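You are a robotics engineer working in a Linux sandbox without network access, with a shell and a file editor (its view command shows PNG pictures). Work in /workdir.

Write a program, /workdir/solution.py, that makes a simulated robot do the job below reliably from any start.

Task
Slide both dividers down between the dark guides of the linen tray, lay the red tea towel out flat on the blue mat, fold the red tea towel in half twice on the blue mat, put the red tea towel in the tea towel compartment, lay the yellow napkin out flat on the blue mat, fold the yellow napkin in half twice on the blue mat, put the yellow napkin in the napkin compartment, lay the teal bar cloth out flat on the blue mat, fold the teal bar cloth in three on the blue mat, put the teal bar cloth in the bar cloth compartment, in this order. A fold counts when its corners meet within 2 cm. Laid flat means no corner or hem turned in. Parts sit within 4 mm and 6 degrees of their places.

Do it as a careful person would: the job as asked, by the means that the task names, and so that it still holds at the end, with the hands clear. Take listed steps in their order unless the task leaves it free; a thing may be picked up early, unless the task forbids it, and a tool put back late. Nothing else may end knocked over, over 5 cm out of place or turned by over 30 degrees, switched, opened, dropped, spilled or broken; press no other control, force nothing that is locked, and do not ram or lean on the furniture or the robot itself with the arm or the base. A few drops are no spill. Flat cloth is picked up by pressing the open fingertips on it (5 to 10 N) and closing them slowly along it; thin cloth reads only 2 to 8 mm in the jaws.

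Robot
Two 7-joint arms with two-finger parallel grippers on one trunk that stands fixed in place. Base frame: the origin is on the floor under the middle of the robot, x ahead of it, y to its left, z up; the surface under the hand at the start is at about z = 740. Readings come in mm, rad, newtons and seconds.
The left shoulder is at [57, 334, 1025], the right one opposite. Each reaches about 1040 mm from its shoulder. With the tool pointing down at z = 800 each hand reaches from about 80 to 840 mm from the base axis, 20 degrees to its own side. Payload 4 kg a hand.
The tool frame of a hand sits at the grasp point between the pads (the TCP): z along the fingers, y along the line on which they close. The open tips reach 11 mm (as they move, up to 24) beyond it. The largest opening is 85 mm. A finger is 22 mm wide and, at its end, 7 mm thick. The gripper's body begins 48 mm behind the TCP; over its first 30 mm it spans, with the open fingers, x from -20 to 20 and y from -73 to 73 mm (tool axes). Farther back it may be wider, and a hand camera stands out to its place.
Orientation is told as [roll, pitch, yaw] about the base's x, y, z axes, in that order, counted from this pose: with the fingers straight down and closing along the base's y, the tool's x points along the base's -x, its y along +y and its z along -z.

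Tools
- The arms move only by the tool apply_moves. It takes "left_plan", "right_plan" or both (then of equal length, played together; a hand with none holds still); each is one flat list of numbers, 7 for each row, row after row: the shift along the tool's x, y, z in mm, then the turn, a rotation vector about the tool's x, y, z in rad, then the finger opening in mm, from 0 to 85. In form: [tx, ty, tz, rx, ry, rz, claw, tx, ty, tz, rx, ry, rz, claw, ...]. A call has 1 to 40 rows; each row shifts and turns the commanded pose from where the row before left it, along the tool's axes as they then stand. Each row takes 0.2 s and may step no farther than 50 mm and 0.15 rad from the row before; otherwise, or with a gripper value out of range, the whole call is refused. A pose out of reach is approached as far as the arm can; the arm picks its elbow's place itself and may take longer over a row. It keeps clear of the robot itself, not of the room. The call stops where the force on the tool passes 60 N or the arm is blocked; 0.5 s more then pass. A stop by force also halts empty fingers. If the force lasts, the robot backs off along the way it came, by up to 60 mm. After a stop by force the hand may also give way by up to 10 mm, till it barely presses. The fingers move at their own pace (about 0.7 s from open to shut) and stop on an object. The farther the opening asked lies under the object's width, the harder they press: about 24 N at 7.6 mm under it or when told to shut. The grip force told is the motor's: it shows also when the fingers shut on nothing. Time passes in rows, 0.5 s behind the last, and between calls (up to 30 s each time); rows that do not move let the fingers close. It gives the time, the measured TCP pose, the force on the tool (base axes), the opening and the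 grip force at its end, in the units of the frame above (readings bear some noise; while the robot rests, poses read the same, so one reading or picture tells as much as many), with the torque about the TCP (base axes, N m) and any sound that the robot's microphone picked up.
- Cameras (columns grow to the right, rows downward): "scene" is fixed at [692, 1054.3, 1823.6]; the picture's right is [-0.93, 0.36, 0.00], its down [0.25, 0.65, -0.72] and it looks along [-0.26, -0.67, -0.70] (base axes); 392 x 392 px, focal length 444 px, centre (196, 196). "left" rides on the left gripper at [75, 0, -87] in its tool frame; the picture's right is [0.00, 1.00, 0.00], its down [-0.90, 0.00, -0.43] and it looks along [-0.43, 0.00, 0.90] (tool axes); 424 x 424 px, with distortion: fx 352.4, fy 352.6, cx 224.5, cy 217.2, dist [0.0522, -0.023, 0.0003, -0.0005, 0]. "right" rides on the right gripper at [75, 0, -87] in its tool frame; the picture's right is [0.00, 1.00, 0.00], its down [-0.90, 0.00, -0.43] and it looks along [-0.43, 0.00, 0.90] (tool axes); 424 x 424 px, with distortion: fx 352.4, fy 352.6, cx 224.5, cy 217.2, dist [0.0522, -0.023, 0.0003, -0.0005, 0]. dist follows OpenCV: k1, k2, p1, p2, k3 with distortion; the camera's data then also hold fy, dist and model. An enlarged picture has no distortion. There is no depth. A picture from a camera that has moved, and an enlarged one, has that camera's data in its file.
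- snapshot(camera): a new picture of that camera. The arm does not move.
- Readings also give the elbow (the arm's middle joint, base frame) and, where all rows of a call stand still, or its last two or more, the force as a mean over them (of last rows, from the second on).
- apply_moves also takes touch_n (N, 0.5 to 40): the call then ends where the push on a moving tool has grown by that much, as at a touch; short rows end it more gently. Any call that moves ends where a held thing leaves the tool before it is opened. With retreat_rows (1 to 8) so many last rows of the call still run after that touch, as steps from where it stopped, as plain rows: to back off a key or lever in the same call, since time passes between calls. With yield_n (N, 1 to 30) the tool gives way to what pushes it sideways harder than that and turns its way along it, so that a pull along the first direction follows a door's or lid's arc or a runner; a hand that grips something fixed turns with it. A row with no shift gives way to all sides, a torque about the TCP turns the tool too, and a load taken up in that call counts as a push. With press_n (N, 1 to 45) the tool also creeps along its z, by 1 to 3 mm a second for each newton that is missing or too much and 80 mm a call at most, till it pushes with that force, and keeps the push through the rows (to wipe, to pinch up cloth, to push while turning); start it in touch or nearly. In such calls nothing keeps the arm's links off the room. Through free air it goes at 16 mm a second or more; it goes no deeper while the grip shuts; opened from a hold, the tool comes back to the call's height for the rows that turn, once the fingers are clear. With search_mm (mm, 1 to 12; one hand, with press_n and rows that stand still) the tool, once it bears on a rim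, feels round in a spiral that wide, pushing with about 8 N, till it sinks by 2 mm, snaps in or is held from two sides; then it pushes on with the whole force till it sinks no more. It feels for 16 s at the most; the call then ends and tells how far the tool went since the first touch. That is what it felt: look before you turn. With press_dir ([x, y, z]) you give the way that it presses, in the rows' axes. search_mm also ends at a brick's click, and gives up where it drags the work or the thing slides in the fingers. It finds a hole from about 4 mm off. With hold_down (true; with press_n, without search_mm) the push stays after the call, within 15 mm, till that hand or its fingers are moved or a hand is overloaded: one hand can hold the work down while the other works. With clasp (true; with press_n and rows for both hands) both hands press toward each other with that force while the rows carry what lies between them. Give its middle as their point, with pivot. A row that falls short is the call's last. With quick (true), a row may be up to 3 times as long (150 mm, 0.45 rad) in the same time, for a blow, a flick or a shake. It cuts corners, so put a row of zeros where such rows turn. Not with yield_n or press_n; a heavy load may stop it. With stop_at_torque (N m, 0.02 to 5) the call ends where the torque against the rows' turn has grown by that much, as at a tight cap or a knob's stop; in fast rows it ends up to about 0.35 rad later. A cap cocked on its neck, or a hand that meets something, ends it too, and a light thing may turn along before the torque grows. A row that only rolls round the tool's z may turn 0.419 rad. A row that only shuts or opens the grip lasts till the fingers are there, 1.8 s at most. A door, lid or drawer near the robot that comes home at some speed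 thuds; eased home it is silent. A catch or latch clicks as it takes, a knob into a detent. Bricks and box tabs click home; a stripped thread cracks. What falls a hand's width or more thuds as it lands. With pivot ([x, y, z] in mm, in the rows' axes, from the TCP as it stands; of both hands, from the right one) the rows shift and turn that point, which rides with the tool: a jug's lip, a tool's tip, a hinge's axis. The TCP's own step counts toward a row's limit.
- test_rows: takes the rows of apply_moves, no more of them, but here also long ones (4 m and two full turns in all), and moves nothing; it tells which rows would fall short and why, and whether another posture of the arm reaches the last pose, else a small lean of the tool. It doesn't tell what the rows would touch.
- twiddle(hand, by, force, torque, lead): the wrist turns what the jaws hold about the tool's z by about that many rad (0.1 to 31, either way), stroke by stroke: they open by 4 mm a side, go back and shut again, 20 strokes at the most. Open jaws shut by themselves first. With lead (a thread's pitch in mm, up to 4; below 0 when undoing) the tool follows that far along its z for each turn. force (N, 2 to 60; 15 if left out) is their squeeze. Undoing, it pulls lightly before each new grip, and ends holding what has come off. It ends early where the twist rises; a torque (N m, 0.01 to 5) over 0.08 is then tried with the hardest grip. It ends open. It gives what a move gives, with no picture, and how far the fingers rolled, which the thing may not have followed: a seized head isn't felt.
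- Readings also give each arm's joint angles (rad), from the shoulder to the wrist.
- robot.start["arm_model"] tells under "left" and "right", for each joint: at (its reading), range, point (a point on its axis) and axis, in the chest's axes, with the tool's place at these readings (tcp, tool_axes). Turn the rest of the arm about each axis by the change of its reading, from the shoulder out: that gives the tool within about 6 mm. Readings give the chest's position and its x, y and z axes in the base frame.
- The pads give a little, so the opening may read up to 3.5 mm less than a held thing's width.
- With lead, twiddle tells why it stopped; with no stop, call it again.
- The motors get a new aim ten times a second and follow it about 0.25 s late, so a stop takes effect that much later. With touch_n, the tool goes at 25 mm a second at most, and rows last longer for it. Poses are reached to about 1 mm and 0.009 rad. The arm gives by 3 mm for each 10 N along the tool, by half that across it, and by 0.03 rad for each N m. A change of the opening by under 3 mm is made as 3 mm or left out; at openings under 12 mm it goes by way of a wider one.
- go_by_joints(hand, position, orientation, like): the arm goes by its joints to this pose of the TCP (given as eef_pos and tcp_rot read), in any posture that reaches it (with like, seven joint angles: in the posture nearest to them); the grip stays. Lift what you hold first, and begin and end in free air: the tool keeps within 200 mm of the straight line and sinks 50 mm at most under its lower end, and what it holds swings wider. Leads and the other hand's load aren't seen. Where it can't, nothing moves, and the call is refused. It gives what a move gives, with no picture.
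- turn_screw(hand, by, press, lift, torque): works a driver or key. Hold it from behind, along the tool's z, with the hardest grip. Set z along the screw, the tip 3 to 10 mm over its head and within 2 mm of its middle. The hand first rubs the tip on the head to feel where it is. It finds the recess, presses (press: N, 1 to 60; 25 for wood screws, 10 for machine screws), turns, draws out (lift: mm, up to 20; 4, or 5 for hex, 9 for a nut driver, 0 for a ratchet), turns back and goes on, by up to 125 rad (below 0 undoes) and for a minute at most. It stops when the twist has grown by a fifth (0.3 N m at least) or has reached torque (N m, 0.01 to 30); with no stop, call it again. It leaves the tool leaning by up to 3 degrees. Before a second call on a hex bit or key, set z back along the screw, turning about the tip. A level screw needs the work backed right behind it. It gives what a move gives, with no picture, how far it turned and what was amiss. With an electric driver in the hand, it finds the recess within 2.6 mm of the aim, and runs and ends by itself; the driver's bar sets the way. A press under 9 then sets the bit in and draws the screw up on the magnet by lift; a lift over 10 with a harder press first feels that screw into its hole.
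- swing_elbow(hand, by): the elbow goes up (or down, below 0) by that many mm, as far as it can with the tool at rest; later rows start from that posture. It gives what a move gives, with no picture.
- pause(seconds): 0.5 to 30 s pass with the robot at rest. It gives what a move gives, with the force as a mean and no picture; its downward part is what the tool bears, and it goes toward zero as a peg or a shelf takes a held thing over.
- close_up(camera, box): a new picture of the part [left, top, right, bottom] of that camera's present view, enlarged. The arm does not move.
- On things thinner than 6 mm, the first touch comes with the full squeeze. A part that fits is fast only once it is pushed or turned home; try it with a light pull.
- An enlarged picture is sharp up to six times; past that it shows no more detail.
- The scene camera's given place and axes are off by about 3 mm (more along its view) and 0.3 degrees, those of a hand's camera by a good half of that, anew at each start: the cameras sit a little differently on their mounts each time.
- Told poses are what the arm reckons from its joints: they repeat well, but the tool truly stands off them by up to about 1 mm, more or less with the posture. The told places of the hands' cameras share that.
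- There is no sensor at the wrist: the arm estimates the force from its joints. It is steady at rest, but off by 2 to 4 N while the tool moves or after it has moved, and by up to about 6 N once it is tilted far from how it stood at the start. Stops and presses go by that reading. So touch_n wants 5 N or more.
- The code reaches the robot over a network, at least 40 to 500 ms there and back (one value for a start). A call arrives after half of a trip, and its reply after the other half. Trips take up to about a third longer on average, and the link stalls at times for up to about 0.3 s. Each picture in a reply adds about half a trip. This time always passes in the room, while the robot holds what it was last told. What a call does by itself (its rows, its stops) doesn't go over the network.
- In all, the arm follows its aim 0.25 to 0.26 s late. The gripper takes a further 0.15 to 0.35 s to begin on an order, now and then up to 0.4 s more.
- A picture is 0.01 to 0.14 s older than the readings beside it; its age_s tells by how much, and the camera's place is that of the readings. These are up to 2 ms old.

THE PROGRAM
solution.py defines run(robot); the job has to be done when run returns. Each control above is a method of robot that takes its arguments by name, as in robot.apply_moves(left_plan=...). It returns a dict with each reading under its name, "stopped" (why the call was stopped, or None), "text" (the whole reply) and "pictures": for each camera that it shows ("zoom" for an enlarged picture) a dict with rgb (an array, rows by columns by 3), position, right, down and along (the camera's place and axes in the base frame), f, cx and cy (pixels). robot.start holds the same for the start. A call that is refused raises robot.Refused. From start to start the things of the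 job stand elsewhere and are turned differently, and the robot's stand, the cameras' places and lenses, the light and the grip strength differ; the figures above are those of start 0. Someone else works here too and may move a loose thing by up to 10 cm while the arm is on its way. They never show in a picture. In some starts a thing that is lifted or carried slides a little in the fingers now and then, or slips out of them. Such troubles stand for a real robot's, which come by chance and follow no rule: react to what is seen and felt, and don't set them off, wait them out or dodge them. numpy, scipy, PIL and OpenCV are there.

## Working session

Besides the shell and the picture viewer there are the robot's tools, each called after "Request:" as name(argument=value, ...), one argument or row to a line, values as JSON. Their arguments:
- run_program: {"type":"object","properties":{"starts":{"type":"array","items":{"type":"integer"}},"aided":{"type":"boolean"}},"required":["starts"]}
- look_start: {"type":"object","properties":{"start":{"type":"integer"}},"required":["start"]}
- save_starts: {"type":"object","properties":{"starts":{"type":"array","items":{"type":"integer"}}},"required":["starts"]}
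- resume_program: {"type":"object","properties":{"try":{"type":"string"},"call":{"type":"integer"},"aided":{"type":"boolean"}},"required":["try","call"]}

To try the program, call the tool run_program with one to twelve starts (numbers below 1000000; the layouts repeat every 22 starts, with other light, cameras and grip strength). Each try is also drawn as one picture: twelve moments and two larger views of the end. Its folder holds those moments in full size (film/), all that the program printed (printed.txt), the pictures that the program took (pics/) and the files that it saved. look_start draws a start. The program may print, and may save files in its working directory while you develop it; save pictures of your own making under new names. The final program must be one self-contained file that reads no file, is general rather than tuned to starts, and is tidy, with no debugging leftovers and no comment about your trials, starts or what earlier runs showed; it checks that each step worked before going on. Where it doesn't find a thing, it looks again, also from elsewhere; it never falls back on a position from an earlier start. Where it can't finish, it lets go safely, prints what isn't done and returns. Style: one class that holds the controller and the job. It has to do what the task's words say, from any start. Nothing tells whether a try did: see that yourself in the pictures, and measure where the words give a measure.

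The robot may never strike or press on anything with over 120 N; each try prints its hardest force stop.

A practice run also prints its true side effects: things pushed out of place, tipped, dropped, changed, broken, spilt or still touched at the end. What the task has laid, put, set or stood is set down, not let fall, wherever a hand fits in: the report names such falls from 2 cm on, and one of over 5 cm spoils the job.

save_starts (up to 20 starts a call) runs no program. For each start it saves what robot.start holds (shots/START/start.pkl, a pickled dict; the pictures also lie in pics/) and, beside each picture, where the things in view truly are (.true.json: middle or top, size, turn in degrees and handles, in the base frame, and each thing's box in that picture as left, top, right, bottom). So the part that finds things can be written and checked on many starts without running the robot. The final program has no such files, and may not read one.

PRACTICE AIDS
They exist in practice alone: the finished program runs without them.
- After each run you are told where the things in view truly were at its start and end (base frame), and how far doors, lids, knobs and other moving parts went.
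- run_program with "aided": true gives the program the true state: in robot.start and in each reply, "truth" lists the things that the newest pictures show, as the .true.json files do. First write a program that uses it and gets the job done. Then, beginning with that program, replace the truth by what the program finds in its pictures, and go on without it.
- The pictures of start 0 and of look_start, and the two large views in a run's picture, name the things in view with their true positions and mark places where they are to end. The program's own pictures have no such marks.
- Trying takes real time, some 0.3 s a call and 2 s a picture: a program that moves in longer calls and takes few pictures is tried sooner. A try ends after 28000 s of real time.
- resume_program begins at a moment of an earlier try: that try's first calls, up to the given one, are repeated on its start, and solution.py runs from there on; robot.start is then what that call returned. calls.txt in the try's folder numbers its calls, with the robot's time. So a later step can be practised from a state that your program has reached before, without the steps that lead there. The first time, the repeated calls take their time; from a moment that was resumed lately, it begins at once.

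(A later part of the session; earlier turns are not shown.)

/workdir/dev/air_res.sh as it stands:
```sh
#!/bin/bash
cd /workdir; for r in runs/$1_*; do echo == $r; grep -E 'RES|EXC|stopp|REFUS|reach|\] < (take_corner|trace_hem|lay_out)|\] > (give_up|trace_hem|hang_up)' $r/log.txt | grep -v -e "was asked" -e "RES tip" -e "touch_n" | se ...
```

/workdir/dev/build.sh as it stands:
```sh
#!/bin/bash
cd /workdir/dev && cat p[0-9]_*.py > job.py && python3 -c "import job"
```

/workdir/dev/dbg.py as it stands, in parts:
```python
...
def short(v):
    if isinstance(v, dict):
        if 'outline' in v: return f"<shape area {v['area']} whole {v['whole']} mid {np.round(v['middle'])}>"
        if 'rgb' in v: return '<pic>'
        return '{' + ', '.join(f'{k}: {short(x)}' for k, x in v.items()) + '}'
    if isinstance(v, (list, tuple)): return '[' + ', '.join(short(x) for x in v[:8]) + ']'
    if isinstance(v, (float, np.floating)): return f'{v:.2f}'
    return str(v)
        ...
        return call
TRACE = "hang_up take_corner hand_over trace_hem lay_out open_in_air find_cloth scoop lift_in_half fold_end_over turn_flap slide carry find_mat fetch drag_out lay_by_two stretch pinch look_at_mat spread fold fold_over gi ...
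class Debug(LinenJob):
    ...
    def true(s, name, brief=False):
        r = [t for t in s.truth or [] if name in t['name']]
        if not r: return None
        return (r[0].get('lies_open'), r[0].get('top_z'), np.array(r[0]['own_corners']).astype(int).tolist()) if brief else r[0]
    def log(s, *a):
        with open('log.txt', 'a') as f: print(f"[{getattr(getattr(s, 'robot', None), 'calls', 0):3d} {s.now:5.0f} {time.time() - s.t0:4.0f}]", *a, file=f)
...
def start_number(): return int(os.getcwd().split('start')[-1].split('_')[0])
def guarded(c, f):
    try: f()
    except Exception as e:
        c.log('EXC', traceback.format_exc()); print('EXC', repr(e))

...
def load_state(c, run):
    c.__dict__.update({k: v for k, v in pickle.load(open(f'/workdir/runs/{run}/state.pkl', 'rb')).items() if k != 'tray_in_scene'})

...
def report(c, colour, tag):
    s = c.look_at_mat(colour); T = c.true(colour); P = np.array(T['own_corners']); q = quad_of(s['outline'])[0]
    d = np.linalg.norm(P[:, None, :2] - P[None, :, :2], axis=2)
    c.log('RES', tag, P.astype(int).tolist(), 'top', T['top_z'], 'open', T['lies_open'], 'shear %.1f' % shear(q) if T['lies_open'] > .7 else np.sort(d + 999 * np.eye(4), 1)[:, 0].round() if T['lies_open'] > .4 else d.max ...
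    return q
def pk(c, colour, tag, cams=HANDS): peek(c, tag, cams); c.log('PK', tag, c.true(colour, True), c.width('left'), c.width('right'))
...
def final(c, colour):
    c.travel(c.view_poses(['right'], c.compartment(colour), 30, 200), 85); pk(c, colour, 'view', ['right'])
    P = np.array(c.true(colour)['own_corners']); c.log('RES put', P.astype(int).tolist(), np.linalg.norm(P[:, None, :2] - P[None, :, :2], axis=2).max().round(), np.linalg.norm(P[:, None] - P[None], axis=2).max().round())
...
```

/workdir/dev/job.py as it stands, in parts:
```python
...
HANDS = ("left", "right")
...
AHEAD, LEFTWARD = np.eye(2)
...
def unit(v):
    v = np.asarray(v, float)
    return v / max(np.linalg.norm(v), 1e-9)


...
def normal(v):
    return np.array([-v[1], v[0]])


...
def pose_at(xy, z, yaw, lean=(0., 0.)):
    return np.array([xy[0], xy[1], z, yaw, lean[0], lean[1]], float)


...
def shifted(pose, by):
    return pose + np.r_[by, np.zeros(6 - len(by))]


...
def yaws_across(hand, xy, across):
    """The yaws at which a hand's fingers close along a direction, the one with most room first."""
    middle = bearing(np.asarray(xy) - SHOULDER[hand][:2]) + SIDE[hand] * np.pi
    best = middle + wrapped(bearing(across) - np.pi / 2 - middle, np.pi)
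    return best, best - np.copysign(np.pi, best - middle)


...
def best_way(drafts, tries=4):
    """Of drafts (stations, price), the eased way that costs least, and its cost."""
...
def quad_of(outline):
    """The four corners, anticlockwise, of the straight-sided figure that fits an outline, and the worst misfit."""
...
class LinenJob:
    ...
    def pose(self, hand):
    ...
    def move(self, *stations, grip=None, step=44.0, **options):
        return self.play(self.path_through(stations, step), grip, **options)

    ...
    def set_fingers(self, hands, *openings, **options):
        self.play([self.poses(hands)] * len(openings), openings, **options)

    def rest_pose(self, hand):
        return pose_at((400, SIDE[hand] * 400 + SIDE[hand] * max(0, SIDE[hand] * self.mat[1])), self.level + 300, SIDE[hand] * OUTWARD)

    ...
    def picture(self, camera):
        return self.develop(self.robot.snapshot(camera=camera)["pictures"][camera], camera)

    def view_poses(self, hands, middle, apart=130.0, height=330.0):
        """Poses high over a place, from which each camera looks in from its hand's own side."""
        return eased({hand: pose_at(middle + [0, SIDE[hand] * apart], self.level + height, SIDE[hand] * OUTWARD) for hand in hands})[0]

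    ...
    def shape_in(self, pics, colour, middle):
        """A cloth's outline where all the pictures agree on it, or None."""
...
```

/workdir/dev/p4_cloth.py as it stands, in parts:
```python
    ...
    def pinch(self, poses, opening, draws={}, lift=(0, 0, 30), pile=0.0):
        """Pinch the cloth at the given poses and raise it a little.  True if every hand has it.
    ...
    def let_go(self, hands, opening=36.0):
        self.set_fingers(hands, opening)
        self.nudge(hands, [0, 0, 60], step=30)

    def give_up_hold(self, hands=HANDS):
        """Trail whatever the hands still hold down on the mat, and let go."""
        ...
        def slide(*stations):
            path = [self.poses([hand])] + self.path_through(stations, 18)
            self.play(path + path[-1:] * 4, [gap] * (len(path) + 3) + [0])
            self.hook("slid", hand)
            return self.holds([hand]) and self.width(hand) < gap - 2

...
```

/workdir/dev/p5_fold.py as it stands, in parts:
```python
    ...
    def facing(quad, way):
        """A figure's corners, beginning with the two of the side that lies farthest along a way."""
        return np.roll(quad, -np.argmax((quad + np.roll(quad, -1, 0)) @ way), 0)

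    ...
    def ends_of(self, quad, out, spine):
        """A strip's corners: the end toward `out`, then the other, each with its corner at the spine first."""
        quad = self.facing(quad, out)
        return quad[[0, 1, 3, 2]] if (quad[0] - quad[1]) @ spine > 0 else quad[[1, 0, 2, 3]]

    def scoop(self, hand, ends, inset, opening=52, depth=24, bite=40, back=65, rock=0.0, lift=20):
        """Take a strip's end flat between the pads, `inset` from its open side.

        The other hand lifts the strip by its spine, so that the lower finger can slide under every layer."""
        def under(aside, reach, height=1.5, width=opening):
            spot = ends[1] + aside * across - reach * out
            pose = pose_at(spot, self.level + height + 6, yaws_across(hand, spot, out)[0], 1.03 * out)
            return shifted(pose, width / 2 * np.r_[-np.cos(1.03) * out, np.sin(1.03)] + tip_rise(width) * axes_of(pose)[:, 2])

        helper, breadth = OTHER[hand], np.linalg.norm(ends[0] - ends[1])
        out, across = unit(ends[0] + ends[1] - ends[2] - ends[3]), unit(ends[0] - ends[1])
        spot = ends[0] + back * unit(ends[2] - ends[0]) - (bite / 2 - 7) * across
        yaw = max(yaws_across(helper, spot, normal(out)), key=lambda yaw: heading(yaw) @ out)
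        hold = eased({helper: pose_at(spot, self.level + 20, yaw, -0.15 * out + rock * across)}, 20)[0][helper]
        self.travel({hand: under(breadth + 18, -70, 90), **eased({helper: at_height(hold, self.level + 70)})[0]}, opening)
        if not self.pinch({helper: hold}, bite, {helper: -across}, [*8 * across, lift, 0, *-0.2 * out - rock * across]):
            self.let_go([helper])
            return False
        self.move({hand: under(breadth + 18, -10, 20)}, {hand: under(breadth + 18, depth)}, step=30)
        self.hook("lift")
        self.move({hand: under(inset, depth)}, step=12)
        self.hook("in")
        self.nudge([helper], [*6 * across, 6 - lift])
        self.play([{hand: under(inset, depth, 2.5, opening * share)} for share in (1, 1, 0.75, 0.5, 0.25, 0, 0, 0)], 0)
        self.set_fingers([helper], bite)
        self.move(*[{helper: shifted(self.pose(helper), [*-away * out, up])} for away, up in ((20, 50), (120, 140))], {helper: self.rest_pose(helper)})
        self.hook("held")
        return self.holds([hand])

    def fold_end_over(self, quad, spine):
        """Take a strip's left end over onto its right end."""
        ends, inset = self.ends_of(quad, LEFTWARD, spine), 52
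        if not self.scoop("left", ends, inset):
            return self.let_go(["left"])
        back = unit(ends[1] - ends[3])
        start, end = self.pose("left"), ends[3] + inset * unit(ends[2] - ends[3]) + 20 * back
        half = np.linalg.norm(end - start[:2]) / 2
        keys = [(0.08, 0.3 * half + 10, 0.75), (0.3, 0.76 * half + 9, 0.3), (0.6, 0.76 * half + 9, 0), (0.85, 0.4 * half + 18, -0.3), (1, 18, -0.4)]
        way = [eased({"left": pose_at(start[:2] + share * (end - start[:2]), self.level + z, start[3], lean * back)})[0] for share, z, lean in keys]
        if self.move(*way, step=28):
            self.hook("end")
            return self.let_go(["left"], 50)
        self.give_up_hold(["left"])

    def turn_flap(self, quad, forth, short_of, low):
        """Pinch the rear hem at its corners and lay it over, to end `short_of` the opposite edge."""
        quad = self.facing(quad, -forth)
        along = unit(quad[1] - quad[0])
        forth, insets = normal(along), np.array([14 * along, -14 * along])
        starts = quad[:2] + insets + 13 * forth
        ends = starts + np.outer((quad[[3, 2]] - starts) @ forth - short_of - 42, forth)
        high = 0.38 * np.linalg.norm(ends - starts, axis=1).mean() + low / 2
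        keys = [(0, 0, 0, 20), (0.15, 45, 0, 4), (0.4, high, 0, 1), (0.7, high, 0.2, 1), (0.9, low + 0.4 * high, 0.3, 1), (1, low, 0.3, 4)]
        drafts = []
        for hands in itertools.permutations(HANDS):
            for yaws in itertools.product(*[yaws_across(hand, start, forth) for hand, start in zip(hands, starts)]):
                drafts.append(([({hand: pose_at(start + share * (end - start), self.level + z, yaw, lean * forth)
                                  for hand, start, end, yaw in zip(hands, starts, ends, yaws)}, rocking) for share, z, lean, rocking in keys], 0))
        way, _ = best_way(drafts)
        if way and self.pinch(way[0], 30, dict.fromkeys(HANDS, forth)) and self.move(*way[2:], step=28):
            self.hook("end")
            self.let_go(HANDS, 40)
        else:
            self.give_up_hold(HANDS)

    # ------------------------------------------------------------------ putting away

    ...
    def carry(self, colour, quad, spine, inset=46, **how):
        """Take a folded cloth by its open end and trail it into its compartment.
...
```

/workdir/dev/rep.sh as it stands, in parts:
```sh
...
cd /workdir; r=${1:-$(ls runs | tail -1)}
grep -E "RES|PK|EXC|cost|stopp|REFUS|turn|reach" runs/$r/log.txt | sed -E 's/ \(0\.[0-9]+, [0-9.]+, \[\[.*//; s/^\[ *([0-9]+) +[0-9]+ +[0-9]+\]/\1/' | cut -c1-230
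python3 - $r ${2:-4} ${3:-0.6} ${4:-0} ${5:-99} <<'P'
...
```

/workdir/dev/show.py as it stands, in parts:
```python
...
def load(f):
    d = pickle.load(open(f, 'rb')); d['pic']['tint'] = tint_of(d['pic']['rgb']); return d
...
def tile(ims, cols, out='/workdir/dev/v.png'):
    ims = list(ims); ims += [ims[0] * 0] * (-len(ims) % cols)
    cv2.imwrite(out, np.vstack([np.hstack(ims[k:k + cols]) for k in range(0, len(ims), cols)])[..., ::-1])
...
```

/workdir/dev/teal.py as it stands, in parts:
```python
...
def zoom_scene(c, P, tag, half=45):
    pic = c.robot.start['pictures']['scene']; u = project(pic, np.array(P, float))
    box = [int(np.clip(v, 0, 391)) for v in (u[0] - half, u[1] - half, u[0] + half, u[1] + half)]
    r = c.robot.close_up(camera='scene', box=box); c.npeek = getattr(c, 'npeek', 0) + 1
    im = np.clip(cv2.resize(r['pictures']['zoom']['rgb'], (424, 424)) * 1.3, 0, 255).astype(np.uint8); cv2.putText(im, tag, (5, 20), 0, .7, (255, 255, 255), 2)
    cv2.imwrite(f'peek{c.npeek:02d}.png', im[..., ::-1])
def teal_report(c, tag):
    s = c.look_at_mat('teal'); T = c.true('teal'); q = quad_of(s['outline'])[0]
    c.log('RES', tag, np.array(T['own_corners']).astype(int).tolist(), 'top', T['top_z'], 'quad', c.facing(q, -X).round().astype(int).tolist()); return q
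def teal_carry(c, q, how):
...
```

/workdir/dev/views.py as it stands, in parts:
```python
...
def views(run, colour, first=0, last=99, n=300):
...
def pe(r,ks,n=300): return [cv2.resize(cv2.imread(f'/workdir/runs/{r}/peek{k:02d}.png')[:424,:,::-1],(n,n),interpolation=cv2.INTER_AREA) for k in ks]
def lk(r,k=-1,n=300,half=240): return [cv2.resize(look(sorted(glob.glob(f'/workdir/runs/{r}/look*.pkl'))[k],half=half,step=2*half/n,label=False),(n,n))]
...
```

View /workdir/dev/v.png

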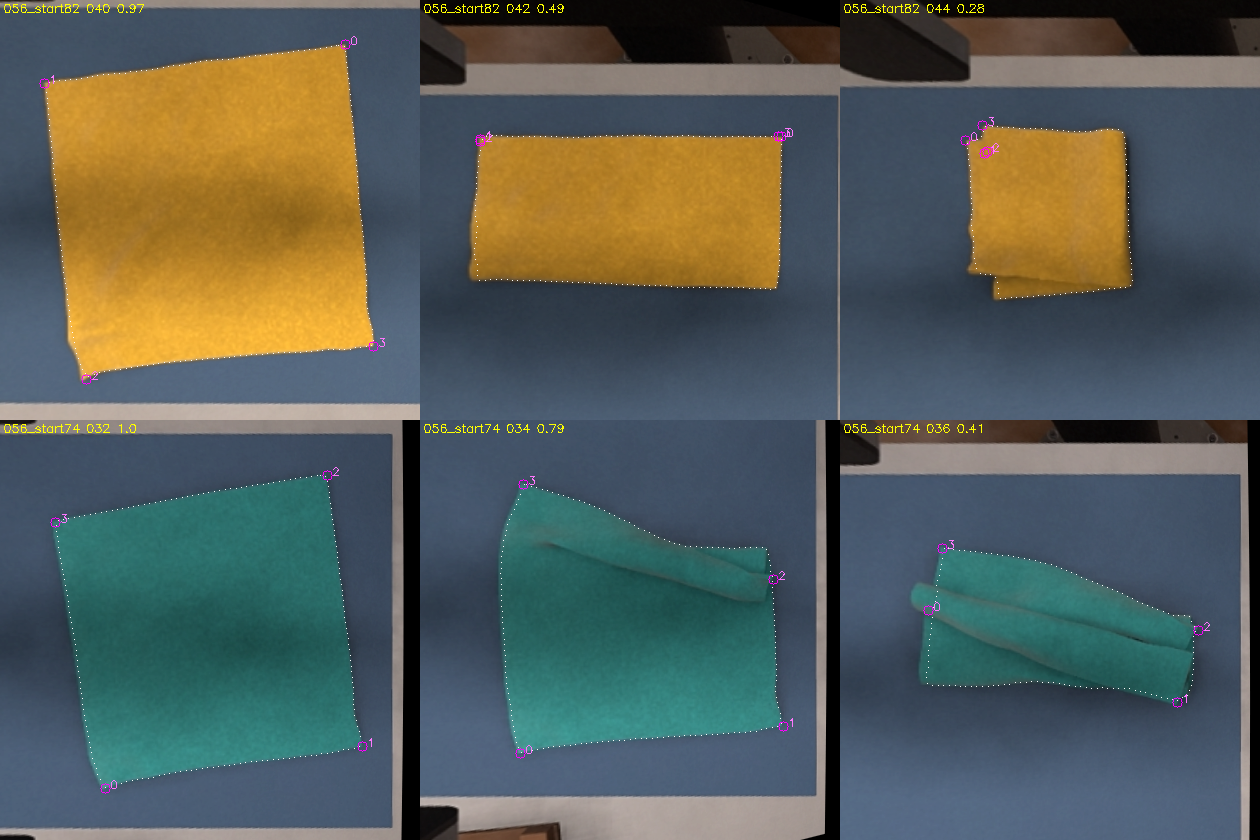

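```bash
cd /workdir; nproc; python3 - <<'E'
import pickle
d=pickle.load(open('runs/056_start82/look044.pkl','rb')); print(d['truth'])
E
for s in 72 76 79 80 81 83; do echo == $s; grep -E 'RES (tip|choice|ok)|> hang_up' runs/056_start$s/log.txt | sed -E 's/^\[ *([0-9]+) +([0-9]+) +[0-9]+\]/\1/; s/> hang_up.*/> hang_up/; s/RES //' | cut -c1-150 | awk '!/^[0-9]+ tip/ || NR%2==0' | head -24; done; ls runs/056_start81/view* | tr '\n' ' ' | sed 's/runs.056_start81.//g'
```

```text
2
{'name': 'yellow napkin', 'centre': [373.0, -11.0, 746.0], 'corners': [[305.0, 55.0, 755.0], [310.0, -91.0, 743.0], [454.0, -63.0, 748.0], [442.0, 60.0, 744.0]], 'top_z': 761.0, 'own_corners': [[310.0, -91.0, 743.0], [321.0, -73.0, 744.0], [320.0, -71.0, 743.0], [296.0, -75.0, 744.0]], 'lies_open': 0.28}
== 72
22 > hang_up
37 tip [398. 124. 774.] c1 err [-7. 10. -8.] miss 2.0 mf 0.58 cost 2.16 risk 0.25 turn -2.23 z [ 782.  842.  983. 1115.]
53 tip [498.  99. 782.] c1 err [-1. -1. -1.] miss 3.2 mf 0.03 cost 1.23 risk 0.30 turn -1.51 z [ 783.  841.  975. 1120.]
69 ok False 69
79 > hang_up
106 tip [461.  87. 814.] c0 err [ 38. -46.  20.] miss 1.3 mf 0.46 cost 2.31 risk 0.50 turn 1.89 z [794. 828. 877. 947.]
114 tip [447.   9. 822.] c1 err [-3.  1. -2.] miss 1.6 mf 0.44 cost 3.75 risk 0.25 turn 2.85 z [793. 824. 872. 947.]
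122 tip [518. 123. 824.] c0 err [41.  9. 33.] miss 3.3 mf 0.21 cost 2.14 risk 0.50 turn -1.91 z [791. 820. 869. 947.]
138 tip [455.  24. 806.] c1 err [-3.  2. -4.] miss 1.6 mf 0.34 cost 3.32 risk 0.25 turn 2.77 z [790. 810. 862. 948.]
138 choice {yaw: 3.71, spot: [ -18.27  -63.74 -114.62], roll: 0.14, slant: 0.08, cost: 1.82, risk: 0.10}
204 ok True 204
== 76
22 > hang_up
41 tip [479. -77. 802.] c0 err [ 1. -1.  0.] miss 0.6 mf 0.10 cost 0.43 risk 0.00 turn 2.85 z [802. 846. 901. 979.]
41 choice {yaw: 2.39, spot: [  -3.29   41.24 -219.4 ], roll: 0.28, slant: 0.93, cost: 1.18, risk: 0.00}
74 ok True 74
77 > hang_up
108 tip [497. -79. 819.] c1 err [-0. -1.  2.] miss 1.5 mf 0.02 cost 0.85 risk 0.45 turn 1.55 z [ 817.  896.  900. 1016.]
116 tip [ 461. -148.  821.] c1 err [ 2. -6.  3.] miss 2.3 mf 0.05 cost 1.54 risk 0.30 turn -1.17 z [ 818.  893.  897. 1018.]
132 tip [499. -91. 824.] c1 err [-0. -4.  3.] miss 1.3 mf 0.03 cost 0.85 risk 0.40 turn 1.63 z [ 821.  882.  904. 1003.]
132 ok False 132
== 79
22 > hang_up
45 tip [375. -10. 772.] c2 err [-2.  1.  0.] miss 0.8 mf 0.13 cost 1.48 risk 0.35 turn -1.43 z [772. 834. 883. 969.]
53 tip [ 396. -150.  776.] c2 err [  7. -10.   5.] miss 1.5 mf 0.26 cost 2.36 risk 0.30 turn 1.89 z [771. 833. 882. 976.]
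61 tip [422. -20. 810.] c3 err [ -6.  47. -24.] miss 0.8 mf 0.26 cost 1.75 risk 0.50 turn 2.05 z [772. 834. 882. 962.]
69 tip [348. -58. 767.] c2 err [-5.  4. -3.] miss 2.3 mf 0.58 cost 3.15 risk 0.30 turn -2.15 z [770. 832. 882. 966.]
77 tip [ 437. -153.  764.] c2 err [ 4.  3. -5.] miss 3.1 mf 0.17 cost 2.37 risk 0.30 turn 1.89 z [769. 832. 882. 973.]
77 ok False 77
87 > hang_up
106 tip [495. -76. 817.] c1 err [-10. -10.  -3.] miss 0.7 mf 0.48 cost 1.93 risk 0.20 turn -1.83 z [ 820.  875.  909. 1050.]
122 tip [ 430. -122.  810.] c1 err [ 0. 14. -9.] miss 3.7 mf 0.16 cost 2.14 risk 0.45 turn -1.43 z [ 819.  874.  911. 1047.]
130 tip [495. -84. 813.] c1 err [-12.   0.  -7.] miss 3.5 mf 0.28 cost 1.90 risk 0.10 turn -1.99 z [ 820.  875.  908. 1046.]
138 tip [ 409. -109.  808.] c1 err [  5.  16. -10.] miss 2.3 mf 0.26 cost 1.66 risk 0.25 turn 2.13 z [ 818.  874.  912. 1047.]
138 ok False 138
148 > hang_up
171 tip [491. -45. 807.] c2 err [ 1.  3. -1.] miss 0.2 mf 0.23 cost 1.21 risk 0.00 turn 2.85 z [808. 868. 899. 972.]
171 choice {yaw: 2.39, spot: [  51.33    6.62 -161.39], roll: 0.28, slant: 0.84, cost: 1.27, risk: 0.00}
192 ok False 192
== 80
24 > hang_up
43 tip [ 461. -119.  821.] c1 err [-3.  0. -0.] miss 1.8 mf 0.16 cost 2.34 risk 0.30 turn 2.61 z [ 821.  882.  972. 1045.]
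51 tip [ 435. -127.  821.] c1 err [ 0. -2.  1.] miss 1.1 mf 0.09 cost 2.15 risk 0.15 turn -2.55 z [ 820.  880.  967. 1041.]
59 tip [483. -80. 817.] c1 err [-9.  4. -2.] miss 2.1 mf 0.11 cost 1.45 risk 0.35 turn -1.43 z [ 819.  879.  965. 1042.]
67 tip [464. -39. 822.] c1 err [  5. -17.   3.] miss 1.2 mf 0.23 cost 0.94 risk 0.40 turn -2.15 z [ 819.  879.  965. 1037.]
75 tip [398. -39. 810.] c1 err [ 2.  9. -2.] miss 1.3 mf 0.22 cost 1.57 risk 0.35 turn -1.67 z [ 812.  870.  974. 1049.]
75 ok False 75
85 > hang_up
104 tip [501. -62. 836.] c3 err [-1. -1.  3.] miss 1.5 mf 0.05 cost 1.12 risk 0.10 turn -2.95 z [833. 903. 904. 935.]
104 choice {yaw: 2.86, spot: [  53.13   18.81 -146.95], roll: 0.28, slant: 0.75, cost: 1.20, risk: 0.05}
141 ok True 141
== 81
22 > hang_up
57 tip [452.  10. 826.] c1 err [-1.  2.  3.] miss 2.0 mf 0.02 cost 0.55 risk 0.40 turn 1.97 z [ 823.  886. 1003. 1156.]
81 ok False 81
91 > hang_up
114 tip [444. -92. 809.] c2 err [0. 1. 0.] miss 1.0 mf 0.01 cost 0.88 risk 0.15 turn -1.59 z [809. 856. 873. 902.]
114 tip [491. -91. 843.] c3 err [ 21.   4. -30.] miss 1.8 mf 0.74 cost 3.17 risk 0.30 turn -1.75 z [809. 856. 873. 902.]
138 tip [453. -97. 806.] c2 err [1. 0. 1.] miss 1.0 mf 0.01 cost 0.91 risk 0.20 turn -1.59 z [805. 857. 872. 903.]
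138 tip [498. -91. 842.] c3 err [ 31.   3. -30.] miss 0.4 mf 0.69 cost 3.05 risk 0.30 turn -1.83 z [805. 857. 872. 903.]
146 ok False 146
156 > hang_up
179 tip [489. -45. 841.] c3 err [-9. -4. 22.] miss 2.5 mf 0.42 cost 2.54 risk 0.20 turn -2.63 z [ 819.  861.  953. 1019.]
187 tip [410. -21. 814.] c3 err [-3.  2.  1.] miss 0.9 mf 0.35 cost 1.45 risk 0.05 turn 1.89 z [ 813.  867.  950. 1026.]
187 tip [436. -91. 841.] c2 err [ 56.  11. -26.] miss 2.4 mf 1.93 cost 5.38 risk 0.35 turn 2.45 z [ 813.  867.  950. 1026.]
211 tip [404. -69. 839.] c2 err [ 27. -12. -23.] miss 2.6 mf 0.79 cost 3.20 risk 0.50 turn -1.35 z [ 817.  862.  952. 1022.]
211 ok False 211
== 83
24 > hang_up
43 tip [473. -98. 814.] c1 err [-9.  7. -2.] miss 2.4 mf 0.13 cost 1.64 risk 0.35 turn -1.43 z [816. 863. 937. 988.]
51 tip [ 392. -104.  816.] c1 err [-2.  0.  1.] miss 1.1 mf 0.04 cost 2.08 risk 0.40 turn -2.55 z [815. 858. 935. 991.]
59 tip [ 431. -123.  815.] c1 err [-4.  1.  1.] miss 2.7 mf 0.22 cost 2.28 risk 0.20 turn 2.53 z [814. 857. 936. 987.]
67 tip [485. -71. 812.] c1 err [ -5. -14.   4.] miss 1.3 mf 0.21 cost 1.59 risk 0.40 turn -1.99 z [808. 853. 936. 986.]
75 tip [439. -10. 804.] c1 err [ 3.  8. -1.] miss 1.9 mf 0.40 cost 1.09 risk 0.05 turn 2.85 z [805. 851. 937. 988.]
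75 ok False 75
85 > hang_up
104 tip [488. -88. 819.] c3 err [-0.  1.  1.] miss 0.8 mf 0.02 cost 1.05 risk 0.40 turn -1.43 z [818. 900. 926. 943.]
128 tip [ 453. -101.  804.] c3 err [-3.  1.  3.] miss 2.8 mf 0.04 cost 1.64 risk 0.00 turn 2.77 z [801. 890. 892. 921.]
128 choice {yaw: 0.83, spot: [  -1.33  -35.15 -179.59], roll: 0.14, slant: 0.78, cost: 1.22, risk: 0.00}
165 ok True 165
view014.pkl view015.pkl view016.pkl view017.pkl view018.pkl view019.pkl view020.pkl view021.pkl view022.pkl view023.pkl view024.pkl view025.pkl view026.pkl view027.pkl view028.pkl view029.pkl view030.pkl view031.pkl view032.pkl view035.pkl view036.pkl view037.pkl view038.pkl view039.pkl view040.pkl view041.pkl view042.pkl view043.pkl view044.pkl view045.pkl view046.pkl view047.pkl view048.pkl view049.pkl view050.pkl view051.pkl view052.pkl view055.pkl view056.pkl view057.pkl view058.pkl view059.pkl view060.pkl view061.pkl view062.pkl view063.pkl view064.pkl view065.pkl view066.pkl view067.pkl view068.pkl view069.pkl view070.pkl view071.pkl view072.pkl 
```

```bash
cd /workdir; cat > /tmp/a.py <<'E'
import sys; sys.path.insert(0,'/workdir/dev')
from views import *
ims=views('056_start81','red',7,13,230)+views('056_start81','red',21,27,230)+views('056_start80','teal',1,7,230)+views('056_start83','teal',1,7,230)+views('056_start79','yellow',1,7,230)
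tile(ims,6)
E
python3 /tmp/a.py
```

```text
(no output)
```

View /workdir/dev/v.png

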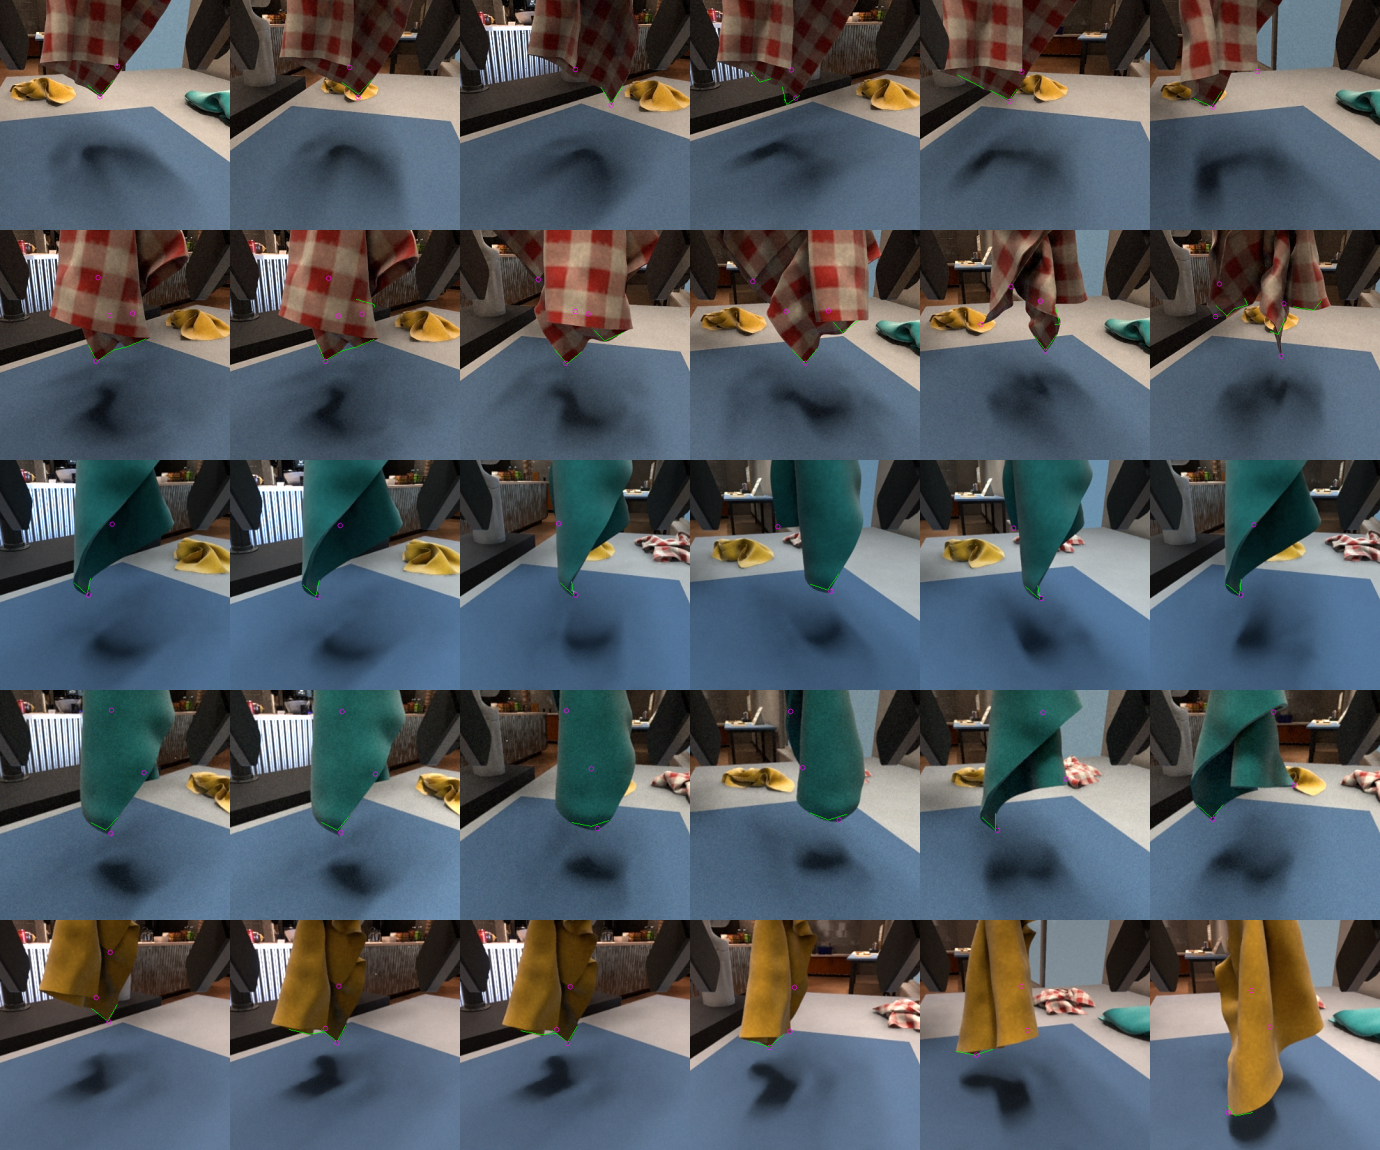

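```bash
cd /workdir; for r in runs/04[4-8]_* runs/05[4-5]_*; do if grep -q "scoop" $r/log.txt 2>/dev/null; then echo == $r; grep -E -B3 '< scoop' $r/log.txt | grep -E 'apply +8 ' | sed -E 's/ j\[[^]]*\]//g' | cut -c1-110; grep -E 'RES (1|2|put|slid) ' $r/log.txt | grep -v '@' | grep '\[\[' | cut -c17-170; fi; done; sed -n '/> trace_hem/,/RES ok/p' runs/056_start75/log.txt | sed -E 's/ j\[[^]]*\]//g' | cut -c1-200 | tail -32
```

```text
== runs/044_start25
 RES 1 [[425, 100, 743], [425, -173, 743], [427, -178, 743], [425, 95, 743]] top 760.0 open 0.48 [5. 5. 5. 5.]
 RES 2 [[428, -165, 749], [423, -168, 743], [427, -172, 743], [424, -161, 746]] top 761.0 open 0.24 11.0
 RES put [[569, -520, 753], [559, -543, 749], [545, -549, 749], [567, -519, 751]] 38.0 38.0
== runs/045_start25
[ 14   253   59]     . apply 8  r[ 384 -172  764] w3.3 F[0.5 0.9 3.1]
[ 35   297  187]     . apply 8  r[ 391 -157  763] w3.3 F[-0.1 -0.1  3.4]
[ 56   340  316]     . apply 8  r[ 395 -158  763] w3.3 F[-0.6  0.1  4.8]
 RES 2 [[428, -165, 749], [423, -168, 743], [427, -172, 743], [424, -161, 746]] top 761.0 open 0.24 11.0
== runs/046_start28
 RES 1 [[299, 27, 747], [302, 32, 748], [302, 446, 745], [290, 440, 752]] top 761.0 open 0.5 [ 6.  6. 13. 13.]
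 RES 2 [[299, 27, 747], [302, 32, 748], [302, 446, 745], [290, 440, 752]] top 761.0 open 0.5 [ 6.  6. 13. 13.]
 RES slid [[292, 84, 748], [295, 89, 748], [303, 504, 743], [290, 497, 749]] top 762.0 open 0.5 [ 6.  6. 15. 15.]
 RES put [[605, -493, 741], [635, -483, 741], [632, -107, 750], [617, -117, 758]] 387.0 387.0
== runs/047_start28
[ 14   217   41]     . apply 8  l[340 441 762] w2.3 F[1.1 2.2 3.8]
 RES 1 [[299, 27, 747], [302, 32, 748], [302, 446, 745], [290, 440, 752]] top 761.0 open 0.5 [ 6.  6. 13. 13.]
 RES 2 [[308, 31, 743], [310, 38, 743], [295, 35, 751], [313, 53, 747]] top 766.0 open 0.25 25.0
 RES slid [[306, 100, 743], [309, 107, 743], [292, 109, 749], [310, 122, 747]] top 766.0 open 0.26 22.0
 RES put [[618, -309, 749], [615, -300, 750], [606, -298, 754], [622, -288, 753]] 21.0 22.0
[101   230  716]     . apply 5  r[ 439  -20 1232] w40.0 F[-1.2 -0.2 -0.5]
[102   230  717] RES enter l w2.0 c0 [19, -12, -11] (0.09, 1276.0, [[451, -10, 1276], [494, -18, 1034], [448, 13, 775], [480, 21, 861]])
[103   241  744]     . apply 25  r[438 -31 893] w2.0 F[-0.6  1.3 -0.8]
[103   241  744] RES slid 2.0 -7
[104   249  761]     . apply 11  r[439 -44 894] w2.0 F[-0.5  3.4 -1.3]
[104   249  761] RES slid 2.0 -20
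[105   257  778]     . apply 11  r[439 -58 895] w2.0 F[-0.1  3.4 -1.6]
[105   257  778] RES slid 2.0 -34
[106   260  786]     . apply 11  r[439 -72 896] w2.0 F[ 0.   2.1 -0.7]
[106   260  786] RES slid 2.0 -48
[107   264  794]     . apply 11  r[439 -86 899] w0.0 F[-1.5  4.3  0.3]
[107   264  794] RES slid 0.0 -62
[108   267  800]     . apply 11  r[ 438 -114 1232] w40.0 F[ 1.8  4.  -2.9]
[109   268  804]     . apply 5  r[ 439  -20 1232] w40.0 F[ 0.7  1.9 -0.2]
[110   268  805] RES enter l w2.0 c0 [0, -13, 5] (0.09, 1262.0, [[452, -2, 1253], [484, -26, 1035], [497, 23, 779], [408, -39, 851]])
[111   272  817]     . apply 32  r[ 439  -24 1086] w12.0 F[ 3.2  1.2 -1.1] stopped in row 10 (right hand): the held thing left the tool; the commanded pose is now the measured one
[111   272  817] RES slid 12.0 0
[112   274  823]     . apply 8  r[ 438 -114 1232] w40.8 F[ 0.3  2.  -1.1]
[113   276  827]     . apply 5  r[ 439  -20 1232] w40.8 F[ 2.2  1.6 -1.2]
[114   276  828] RES enter l w2.0 c0 [-2, -13, 4] (0.09, 1261.0, [[452, 0, 1253], [483, -30, 1035], [494, 16, 779], [402, -36, 851]])
[115   288  852]     . apply 31  r[440 -50 894] w0.0 F[-0.3  3.6  0.6]
[115   288  852] RES slid 0.0 -26
[115   288  852] > trace_hem right red [412.00] 26 0.25
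[116   291  860]     . apply 11  l[ 439    7 1279] w2.0 F[-1.2 -0.9 -1.3] r[ 438 -196 1162] w40.0 F[ 0.9  5.5 -0.8]
[117   293  863]     . apply 5  l[ 439    7 1279] w2.0 F[-1.3 -0.9 -1.1]
[118   294  867]     . apply 4  r[ 440 -114 1232] w40.0 F[-0.4  2.5 -1.8]
[119   296  872]     . apply 5  r[ 439  -22 1230] w40.0 F[ 1.8 -0.2  0.3]
[120   296  873] RES enter l w2.0 c0 [0, -13, 6] (0.09, 1263.0, [[453, -3, 1251], [436, -45, 1037], [477, -22, 782], [374, 14, 853]])
[121   299  882]     . apply 25  r[ 438  -24 1090] w8.8 F[-0.5  4.3 -1. ] stopped in row 10 (right hand): the held thing left the tool; the commanded pose is now the measured one
[121   299  882] RES slid 8.8 1
[121   299  882] < open_in_air False
[121   299  882] RES ok False 121
```

```bash
cd /workdir; cp dev/p5_fold.py dev/p5_056.txt; cp dev/p4_cloth.py dev/p4_056.txt; python3 - <<'E'
import re
s=open('dev/p5_fold.py').read()
a=s.index('    def turn_flap'); b=s.index('    # ------------------------------------------------------------------ putting away')
s=s[:a]+'''    def fold_in_three(self, quad, forth):
        """Pinch a cloth a third of the way in and lay that line on the far hem, so that its three leaves zigzag."""
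        quad = self.facing(quad, forth)
        far, near = quad[:2], quad[[3, 2]]
        along = unit(far[1] - far[0])
        forth, drafts = -normal(along), []
        keys = [(1 / 3, 0, 0, 20), (0.54, 48, 0, 4), (0.66, 58, 0.1, 2), (0.8, 46, 0.3, 2), (0.89, 20, 0.4, 4)]
        for hands in itertools.permutations(HANDS):
            for yaws in itertools.product(*[yaws_across(hand, spot, forth) for hand, spot in zip(hands, near)]):
                drafts.append(([({hand: pose_at(spot, self.level + z, yaw, lean * forth)
                                  for hand, spot, yaw in zip(hands, near + share * (far - near) + [15 * along, -15 * along], yaws)}, rocking)
                                for share, z, lean, rocking in keys], 0))
        way, _ = best_way(drafts)
        if way and self.pinch(way[0], 56, dict.fromkeys(HANDS, forth), [*8 * forth, 25]) and self.move(*way[1:], step=20):
            self.hook("end")
            self.let_go(HANDS, 30)
        else:
            self.give_up_hold(HANDS)

'''+s[b:]
s=s.replace('''        self.move(*[{helper: shifted(self.pose(helper), [*-away * out, up])} for away, up in ((20, 50), (120, 140))], {helper: self.rest_pose(helper)})
''','''        self.move(*[{helper: shifted(self.pose(helper), [*-away * out, up])} for away, up in ((20, 50), (120, 140))],
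                  self.view_poses([helper], ends[2:].mean(0), 30, 280))
''')
s=s.replace('''    def fold_end_over(self, quad, spine):
        """Take a strip's left end over onto its right end."""
        ends, inset = self.ends_of(quad, LEFTWARD, spine), 52
        if not self.scoop("left", ends, inset):
            return self.let_go(["left"])
        back = unit(ends[1] - ends[3])
        start, end = self.pose("left"), ends[3] + inset * unit(ends[2] - ends[3]) + 20 * back
''','''    def fold_end_over(self, colour, quad, spine, inset=34):
        """Take a strip's left end over onto its right end."""
        if not self.scoop("left", self.ends_of(quad, LEFTWARD, spine), inset):
            return self.let_go(["left"])
        self.set_fingers(["right"], 85)
        shape = self.shape_in([self.picture("right")], colour, quad.mean(0))
        ends, start = self.ends_of(quad_of(shape["outline"])[0], LEFTWARD, spine), self.pose("left")
        back = unit(ends[1] - ends[3])
        held = (ends[1] - start[:2]) @ back
        end = start[:2] - (np.linalg.norm(ends[1] - ends[3]) - 2 * held - 3) * back
        self.hook("ends", ends, held, end)
        self.move({"right": self.rest_pose("right")})
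''')
open('dev/p5_fold.py','w').write(s)
E
sed -i 's/turn_flap slide/fold_in_three slide/' dev/dbg.py; bash dev/build.sh
cat > solution.py <<'E'
import sys; sys.path.insert(0, '/workdir/dev')
from teal import *
def run(robot):
    n = start_number(); c = Debug(robot); colour = ['red', 'yellow', 'teal'][n % 3]
    def go():
        load_state(c, f'056_start{n}')
        def hook(tag, *a):
            if tag == 'ends': c.log('RES ends', *[short(x) for x in a], c.true(colour, True))
            elif colour == 'teal': zoom_scene(c, [*c.mat, 760], tag); c.log('RES', tag, c.true(colour, True))
            else: pk(c, colour, tag, ['right' if c.stack[0] == 'carry' else 'left'])
            return True
        c.hook = hook
        if colour == 'teal':
            q = teal_report(c, 'flat'); c.fold_in_three(q, X); q = teal_report(c, 'z')
            return teal_carry(c, q, 'a')
        q = report(c, colour, '1')
        c.fold_end_over(colour, q, X); q = report(c, colour, '2')
        gap = 175 - (c.facing(q, -Y)[:2, 1].mean() - (c.mat[1] - 272))
        if gap > 10: c.slide(q, gap * Y); q = report(c, colour, 'slid')
        c.carry(colour, q, X, opening=56, bite=46, rock=0.2); final(c, colour)
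    guarded(c, go)
E
```

```text
(no output)
```

Request:
resume_program(
  try="056_start77",
  call=81,
  aided=true,
)

```text
start 77: the program ran to its end; ended at 218 s after 9 calls; force stops 0; side effects: bar cloth is still touched; picture: runs/057_start77/film.png
truly, at the start (base frame, mm): bamboo divider middle [675.0, -34.0, 766.0], turned -95.0 degrees; bamboo divider middle [725.0, -39.0, 766.0], turned -95.0 degrees; red tea towel middle [659.0, 399.0, 756.0], its own corners [[733.0, 463.0, 741.0], [771.0, 413.0, 741.0], [734.0, 328.0, 744.0], [523.0, 409.0, 741.0]], 25% lying open; blue mat top [440.0, 10.0, 742.0], turned -90.0 degrees; tea towel compartment top [676.0, -410.0, 748.0], turned -90.0 degrees; yellow napkin middle [340.0, 385.0, 756.0], its own corners [[298.0, 452.0, 741.0], [294.0, 324.0, 743.0], [390.0, 268.0, 744.0], [398.0, 448.0, 741.0]], 34% lying open; napkin compartment top [495.0, -410.0, 748.0], turned -90.0 degrees; teal bar cloth middle [730.0, 153.0, 767.0], its own corners [[789.0, 167.0, 744.0], [705.0, 96.0, 744.0], [777.0, 131.0, 778.0], [678.0, 249.0, 743.0]], 25% lying open; bar cloth compartment top [344.0, -410.0, 748.0], turned -90.0 degrees; divider rest middle [700.0, -37.0, 750.0], turned -95.0 degrees; bamboo linen tray middle [525.0, -410.0, 764.0], turned -90.0 degrees
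truly, at the end (base frame, mm): bamboo divider middle [675.0, -34.0, 766.0], turned -95.0 degrees; bamboo divider middle [725.0, -39.0, 766.0], turned -95.0 degrees; red tea towel middle [659.0, 399.0, 756.0], its own corners [[733.0, 463.0, 741.0], [771.0, 413.0, 741.0], [734.0, 328.0, 744.0], [523.0, 409.0, 741.0]], 25% lying open; blue mat top [440.0, 10.0, 742.0], turned -90.0 degrees; tea towel compartment top [676.0, -410.0, 748.0], turned -90.0 degrees; yellow napkin middle [340.0, 385.0, 756.0], its own corners [[298.0, 452.0, 741.0], [294.0, 324.0, 743.0], [390.0, 268.0, 744.0], [398.0, 448.0, 741.0]], 34% lying open; napkin compartment top [495.0, -410.0, 748.0], turned -90.0 degrees; teal bar cloth middle [528.0, 37.0, 755.0], its own corners [[556.0, 165.0, 746.0], [593.0, -71.0, 749.0], [512.0, -90.0, 777.0], [475.0, 151.0, 760.0]], 36% lying open; bar cloth compartment top [344.0, -410.0, 748.0], turned -90.0 degrees; divider rest middle [700.0, -37.0, 750.0], turned -95.0 degrees; bamboo linen tray middle [525.0, -410.0, 764.0], turned -90.0 degrees
EXC KeyError('scene')
```

```bash
cd /workdir; python3 - <<'E'
s=open('dev/teal.py').read()
s=s.replace("    pic = c.robot.start['pictures']['scene']; u","    if not hasattr(c, 'scene_pic'): c.scene_pic = c.robot.snapshot(camera='scene')['pictures']['scene']\n    pic = c.scene_pic; u")
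open('dev/teal.py','w').write(s)
E
```

```text
(no output)
```

Request:
resume_program(
  try="056_start77",
  call=81,
  aided=true,
)

```text
start 77: the program ran to its end; ended at 262 s after 29 calls; force stops 0; side effects: none; picture: runs/058_start77/film.png
truly, at the start (base frame, mm): bamboo divider middle [675.0, -34.0, 766.0], turned -95.0 degrees; bamboo divider middle [725.0, -39.0, 766.0], turned -95.0 degrees; red tea towel middle [659.0, 399.0, 756.0], its own corners [[733.0, 463.0, 741.0], [771.0, 413.0, 741.0], [734.0, 328.0, 744.0], [523.0, 409.0, 741.0]], 25% lying open; blue mat top [440.0, 10.0, 742.0], turned -90.0 degrees; tea towel compartment top [676.0, -410.0, 748.0], turned -90.0 degrees; yellow napkin middle [340.0, 385.0, 756.0], its own corners [[298.0, 452.0, 741.0], [294.0, 324.0, 743.0], [390.0, 268.0, 744.0], [398.0, 448.0, 741.0]], 34% lying open; napkin compartment top [495.0, -410.0, 748.0], turned -90.0 degrees; teal bar cloth middle [730.0, 153.0, 767.0], its own corners [[789.0, 167.0, 744.0], [705.0, 96.0, 744.0], [777.0, 131.0, 778.0], [678.0, 249.0, 743.0]], 25% lying open; bar cloth compartment top [344.0, -410.0, 748.0], turned -90.0 degrees; divider rest middle [700.0, -37.0, 750.0], turned -95.0 degrees; bamboo linen tray middle [525.0, -410.0, 764.0], turned -90.0 degrees
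truly, at the end (base frame, mm): bamboo divider middle [675.0, -34.0, 766.0], turned -95.0 degrees; bamboo divider middle [725.0, -39.0, 766.0], turned -95.0 degrees; red tea towel middle [659.0, 399.0, 756.0], its own corners [[733.0, 463.0, 741.0], [771.0, 413.0, 741.0], [734.0, 328.0, 744.0], [523.0, 409.0, 741.0]], 25% lying open; blue mat top [440.0, 10.0, 742.0], turned -90.0 degrees; tea towel compartment top [676.0, -410.0, 748.0], turned -90.0 degrees; yellow napkin middle [340.0, 385.0, 756.0], its own corners [[298.0, 452.0, 741.0], [294.0, 324.0, 743.0], [390.0, 268.0, 744.0], [398.0, 448.0, 741.0]], 34% lying open; napkin compartment top [495.0, -410.0, 748.0], turned -90.0 degrees; teal bar cloth middle [342.0, -417.0, 770.0], its own corners [[362.0, -351.0, 751.0], [372.0, -466.0, 753.0], [311.0, -525.0, 754.0], [295.0, -327.0, 751.0]], 27% lying open; bar cloth compartment top [344.0, -410.0, 748.0], turned -90.0 degrees; bamboo linen tray middle [525.0, -410.0, 764.0], turned -90.0 degrees
```

```bash
cd /workdir; grep -vE '^ \[|    \. ' runs/058_start77/log.txt | cut -c1-220; cat > /tmp/a.py <<'E'
import sys; sys.path.insert(0,'/workdir/dev')
from views import *
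r='058_start77'
tile(pe(r,[1],400)+lk(r,1,400,190)+pe(r,[2,3,4],400),3)
E
python3 /tmp/a.py
```

```text
[  0     0    0] > look_at_mat teal
[  3   203    4]   T (1.0, 752.0, [[557, 163, 745], [590, -69, 748], [348, -111, 748], [310, 134, 745]])
[  3   203    4]   Q [[308, 136], [349, -110], [582, -79], [558, 163]] sides [251. 250. 235. 243.] misfit 9.2 blunt [3.6 1.6 6.8 1. ]
[  3   203    4] RES flat [[557, 163, 745], [590, -69, 748], [348, -111, 748], [310, 134, 745]] top 752.0 quad [[308, 136], [349, -110], [582, -79], [558, 163]]
[  3   203    4] > fold_in_three [[ 307.85  135.89]
[  3   203    4] > pinch {right: [425.07 -84.97 742.    -4.61   0.     0.  ], left: [392.65 130.06 742.     4.81   0.     0.  ]} 56 {left: [1.  0.1], right: [1.  0.1]} [7.96, 0.79, 25]
[  8   215   29] < pinch True
[ 11   217   42] RES end (0.36, 781.0, [[554, 166, 746], [593, -71, 749], [511, -90, 778], [473, 149, 753]])
[ 13   221   50] > look_at_mat teal
[ 16   224   55]   T (0.37, 772.0, [[554, 167, 745], [593, -71, 748], [505, -92, 772], [471, 150, 753]])
[ 16   224   55]   Q [[471, 153], [505, -90], [589, -77], [556, 166]] sides [ 86. 246.  85. 246.] misfit 7.3 blunt [5.4 7.2 3.6 1.5]
[ 16   224   55] RES z [[554, 167, 745], [593, -71, 748], [505, -92, 772], [471, 150, 753]] top 772.0 quad [[471, 153], [505, -90], [589, -77], [556, 166]]
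[ 16   224   55] > pinch {right: [530.05  38.03   0.    -1.43   0.     0.  ]} 85 {}
[ 21   243   92] < pinch True
[ 21   243   92] RES pinch a True [16.4]
[ 23   245  102] RES hang (0.18, 952.0, [[547, 92, 833], [556, -16, 849], [491, -58, 891], [474, 97, 870]])
[ 29   262  156] PK view (0.27, 807.0, [[362, -351, 751], [372, -466, 753], [311, -525, 754], [295, -327, 751]]) 84.8 85.3
```

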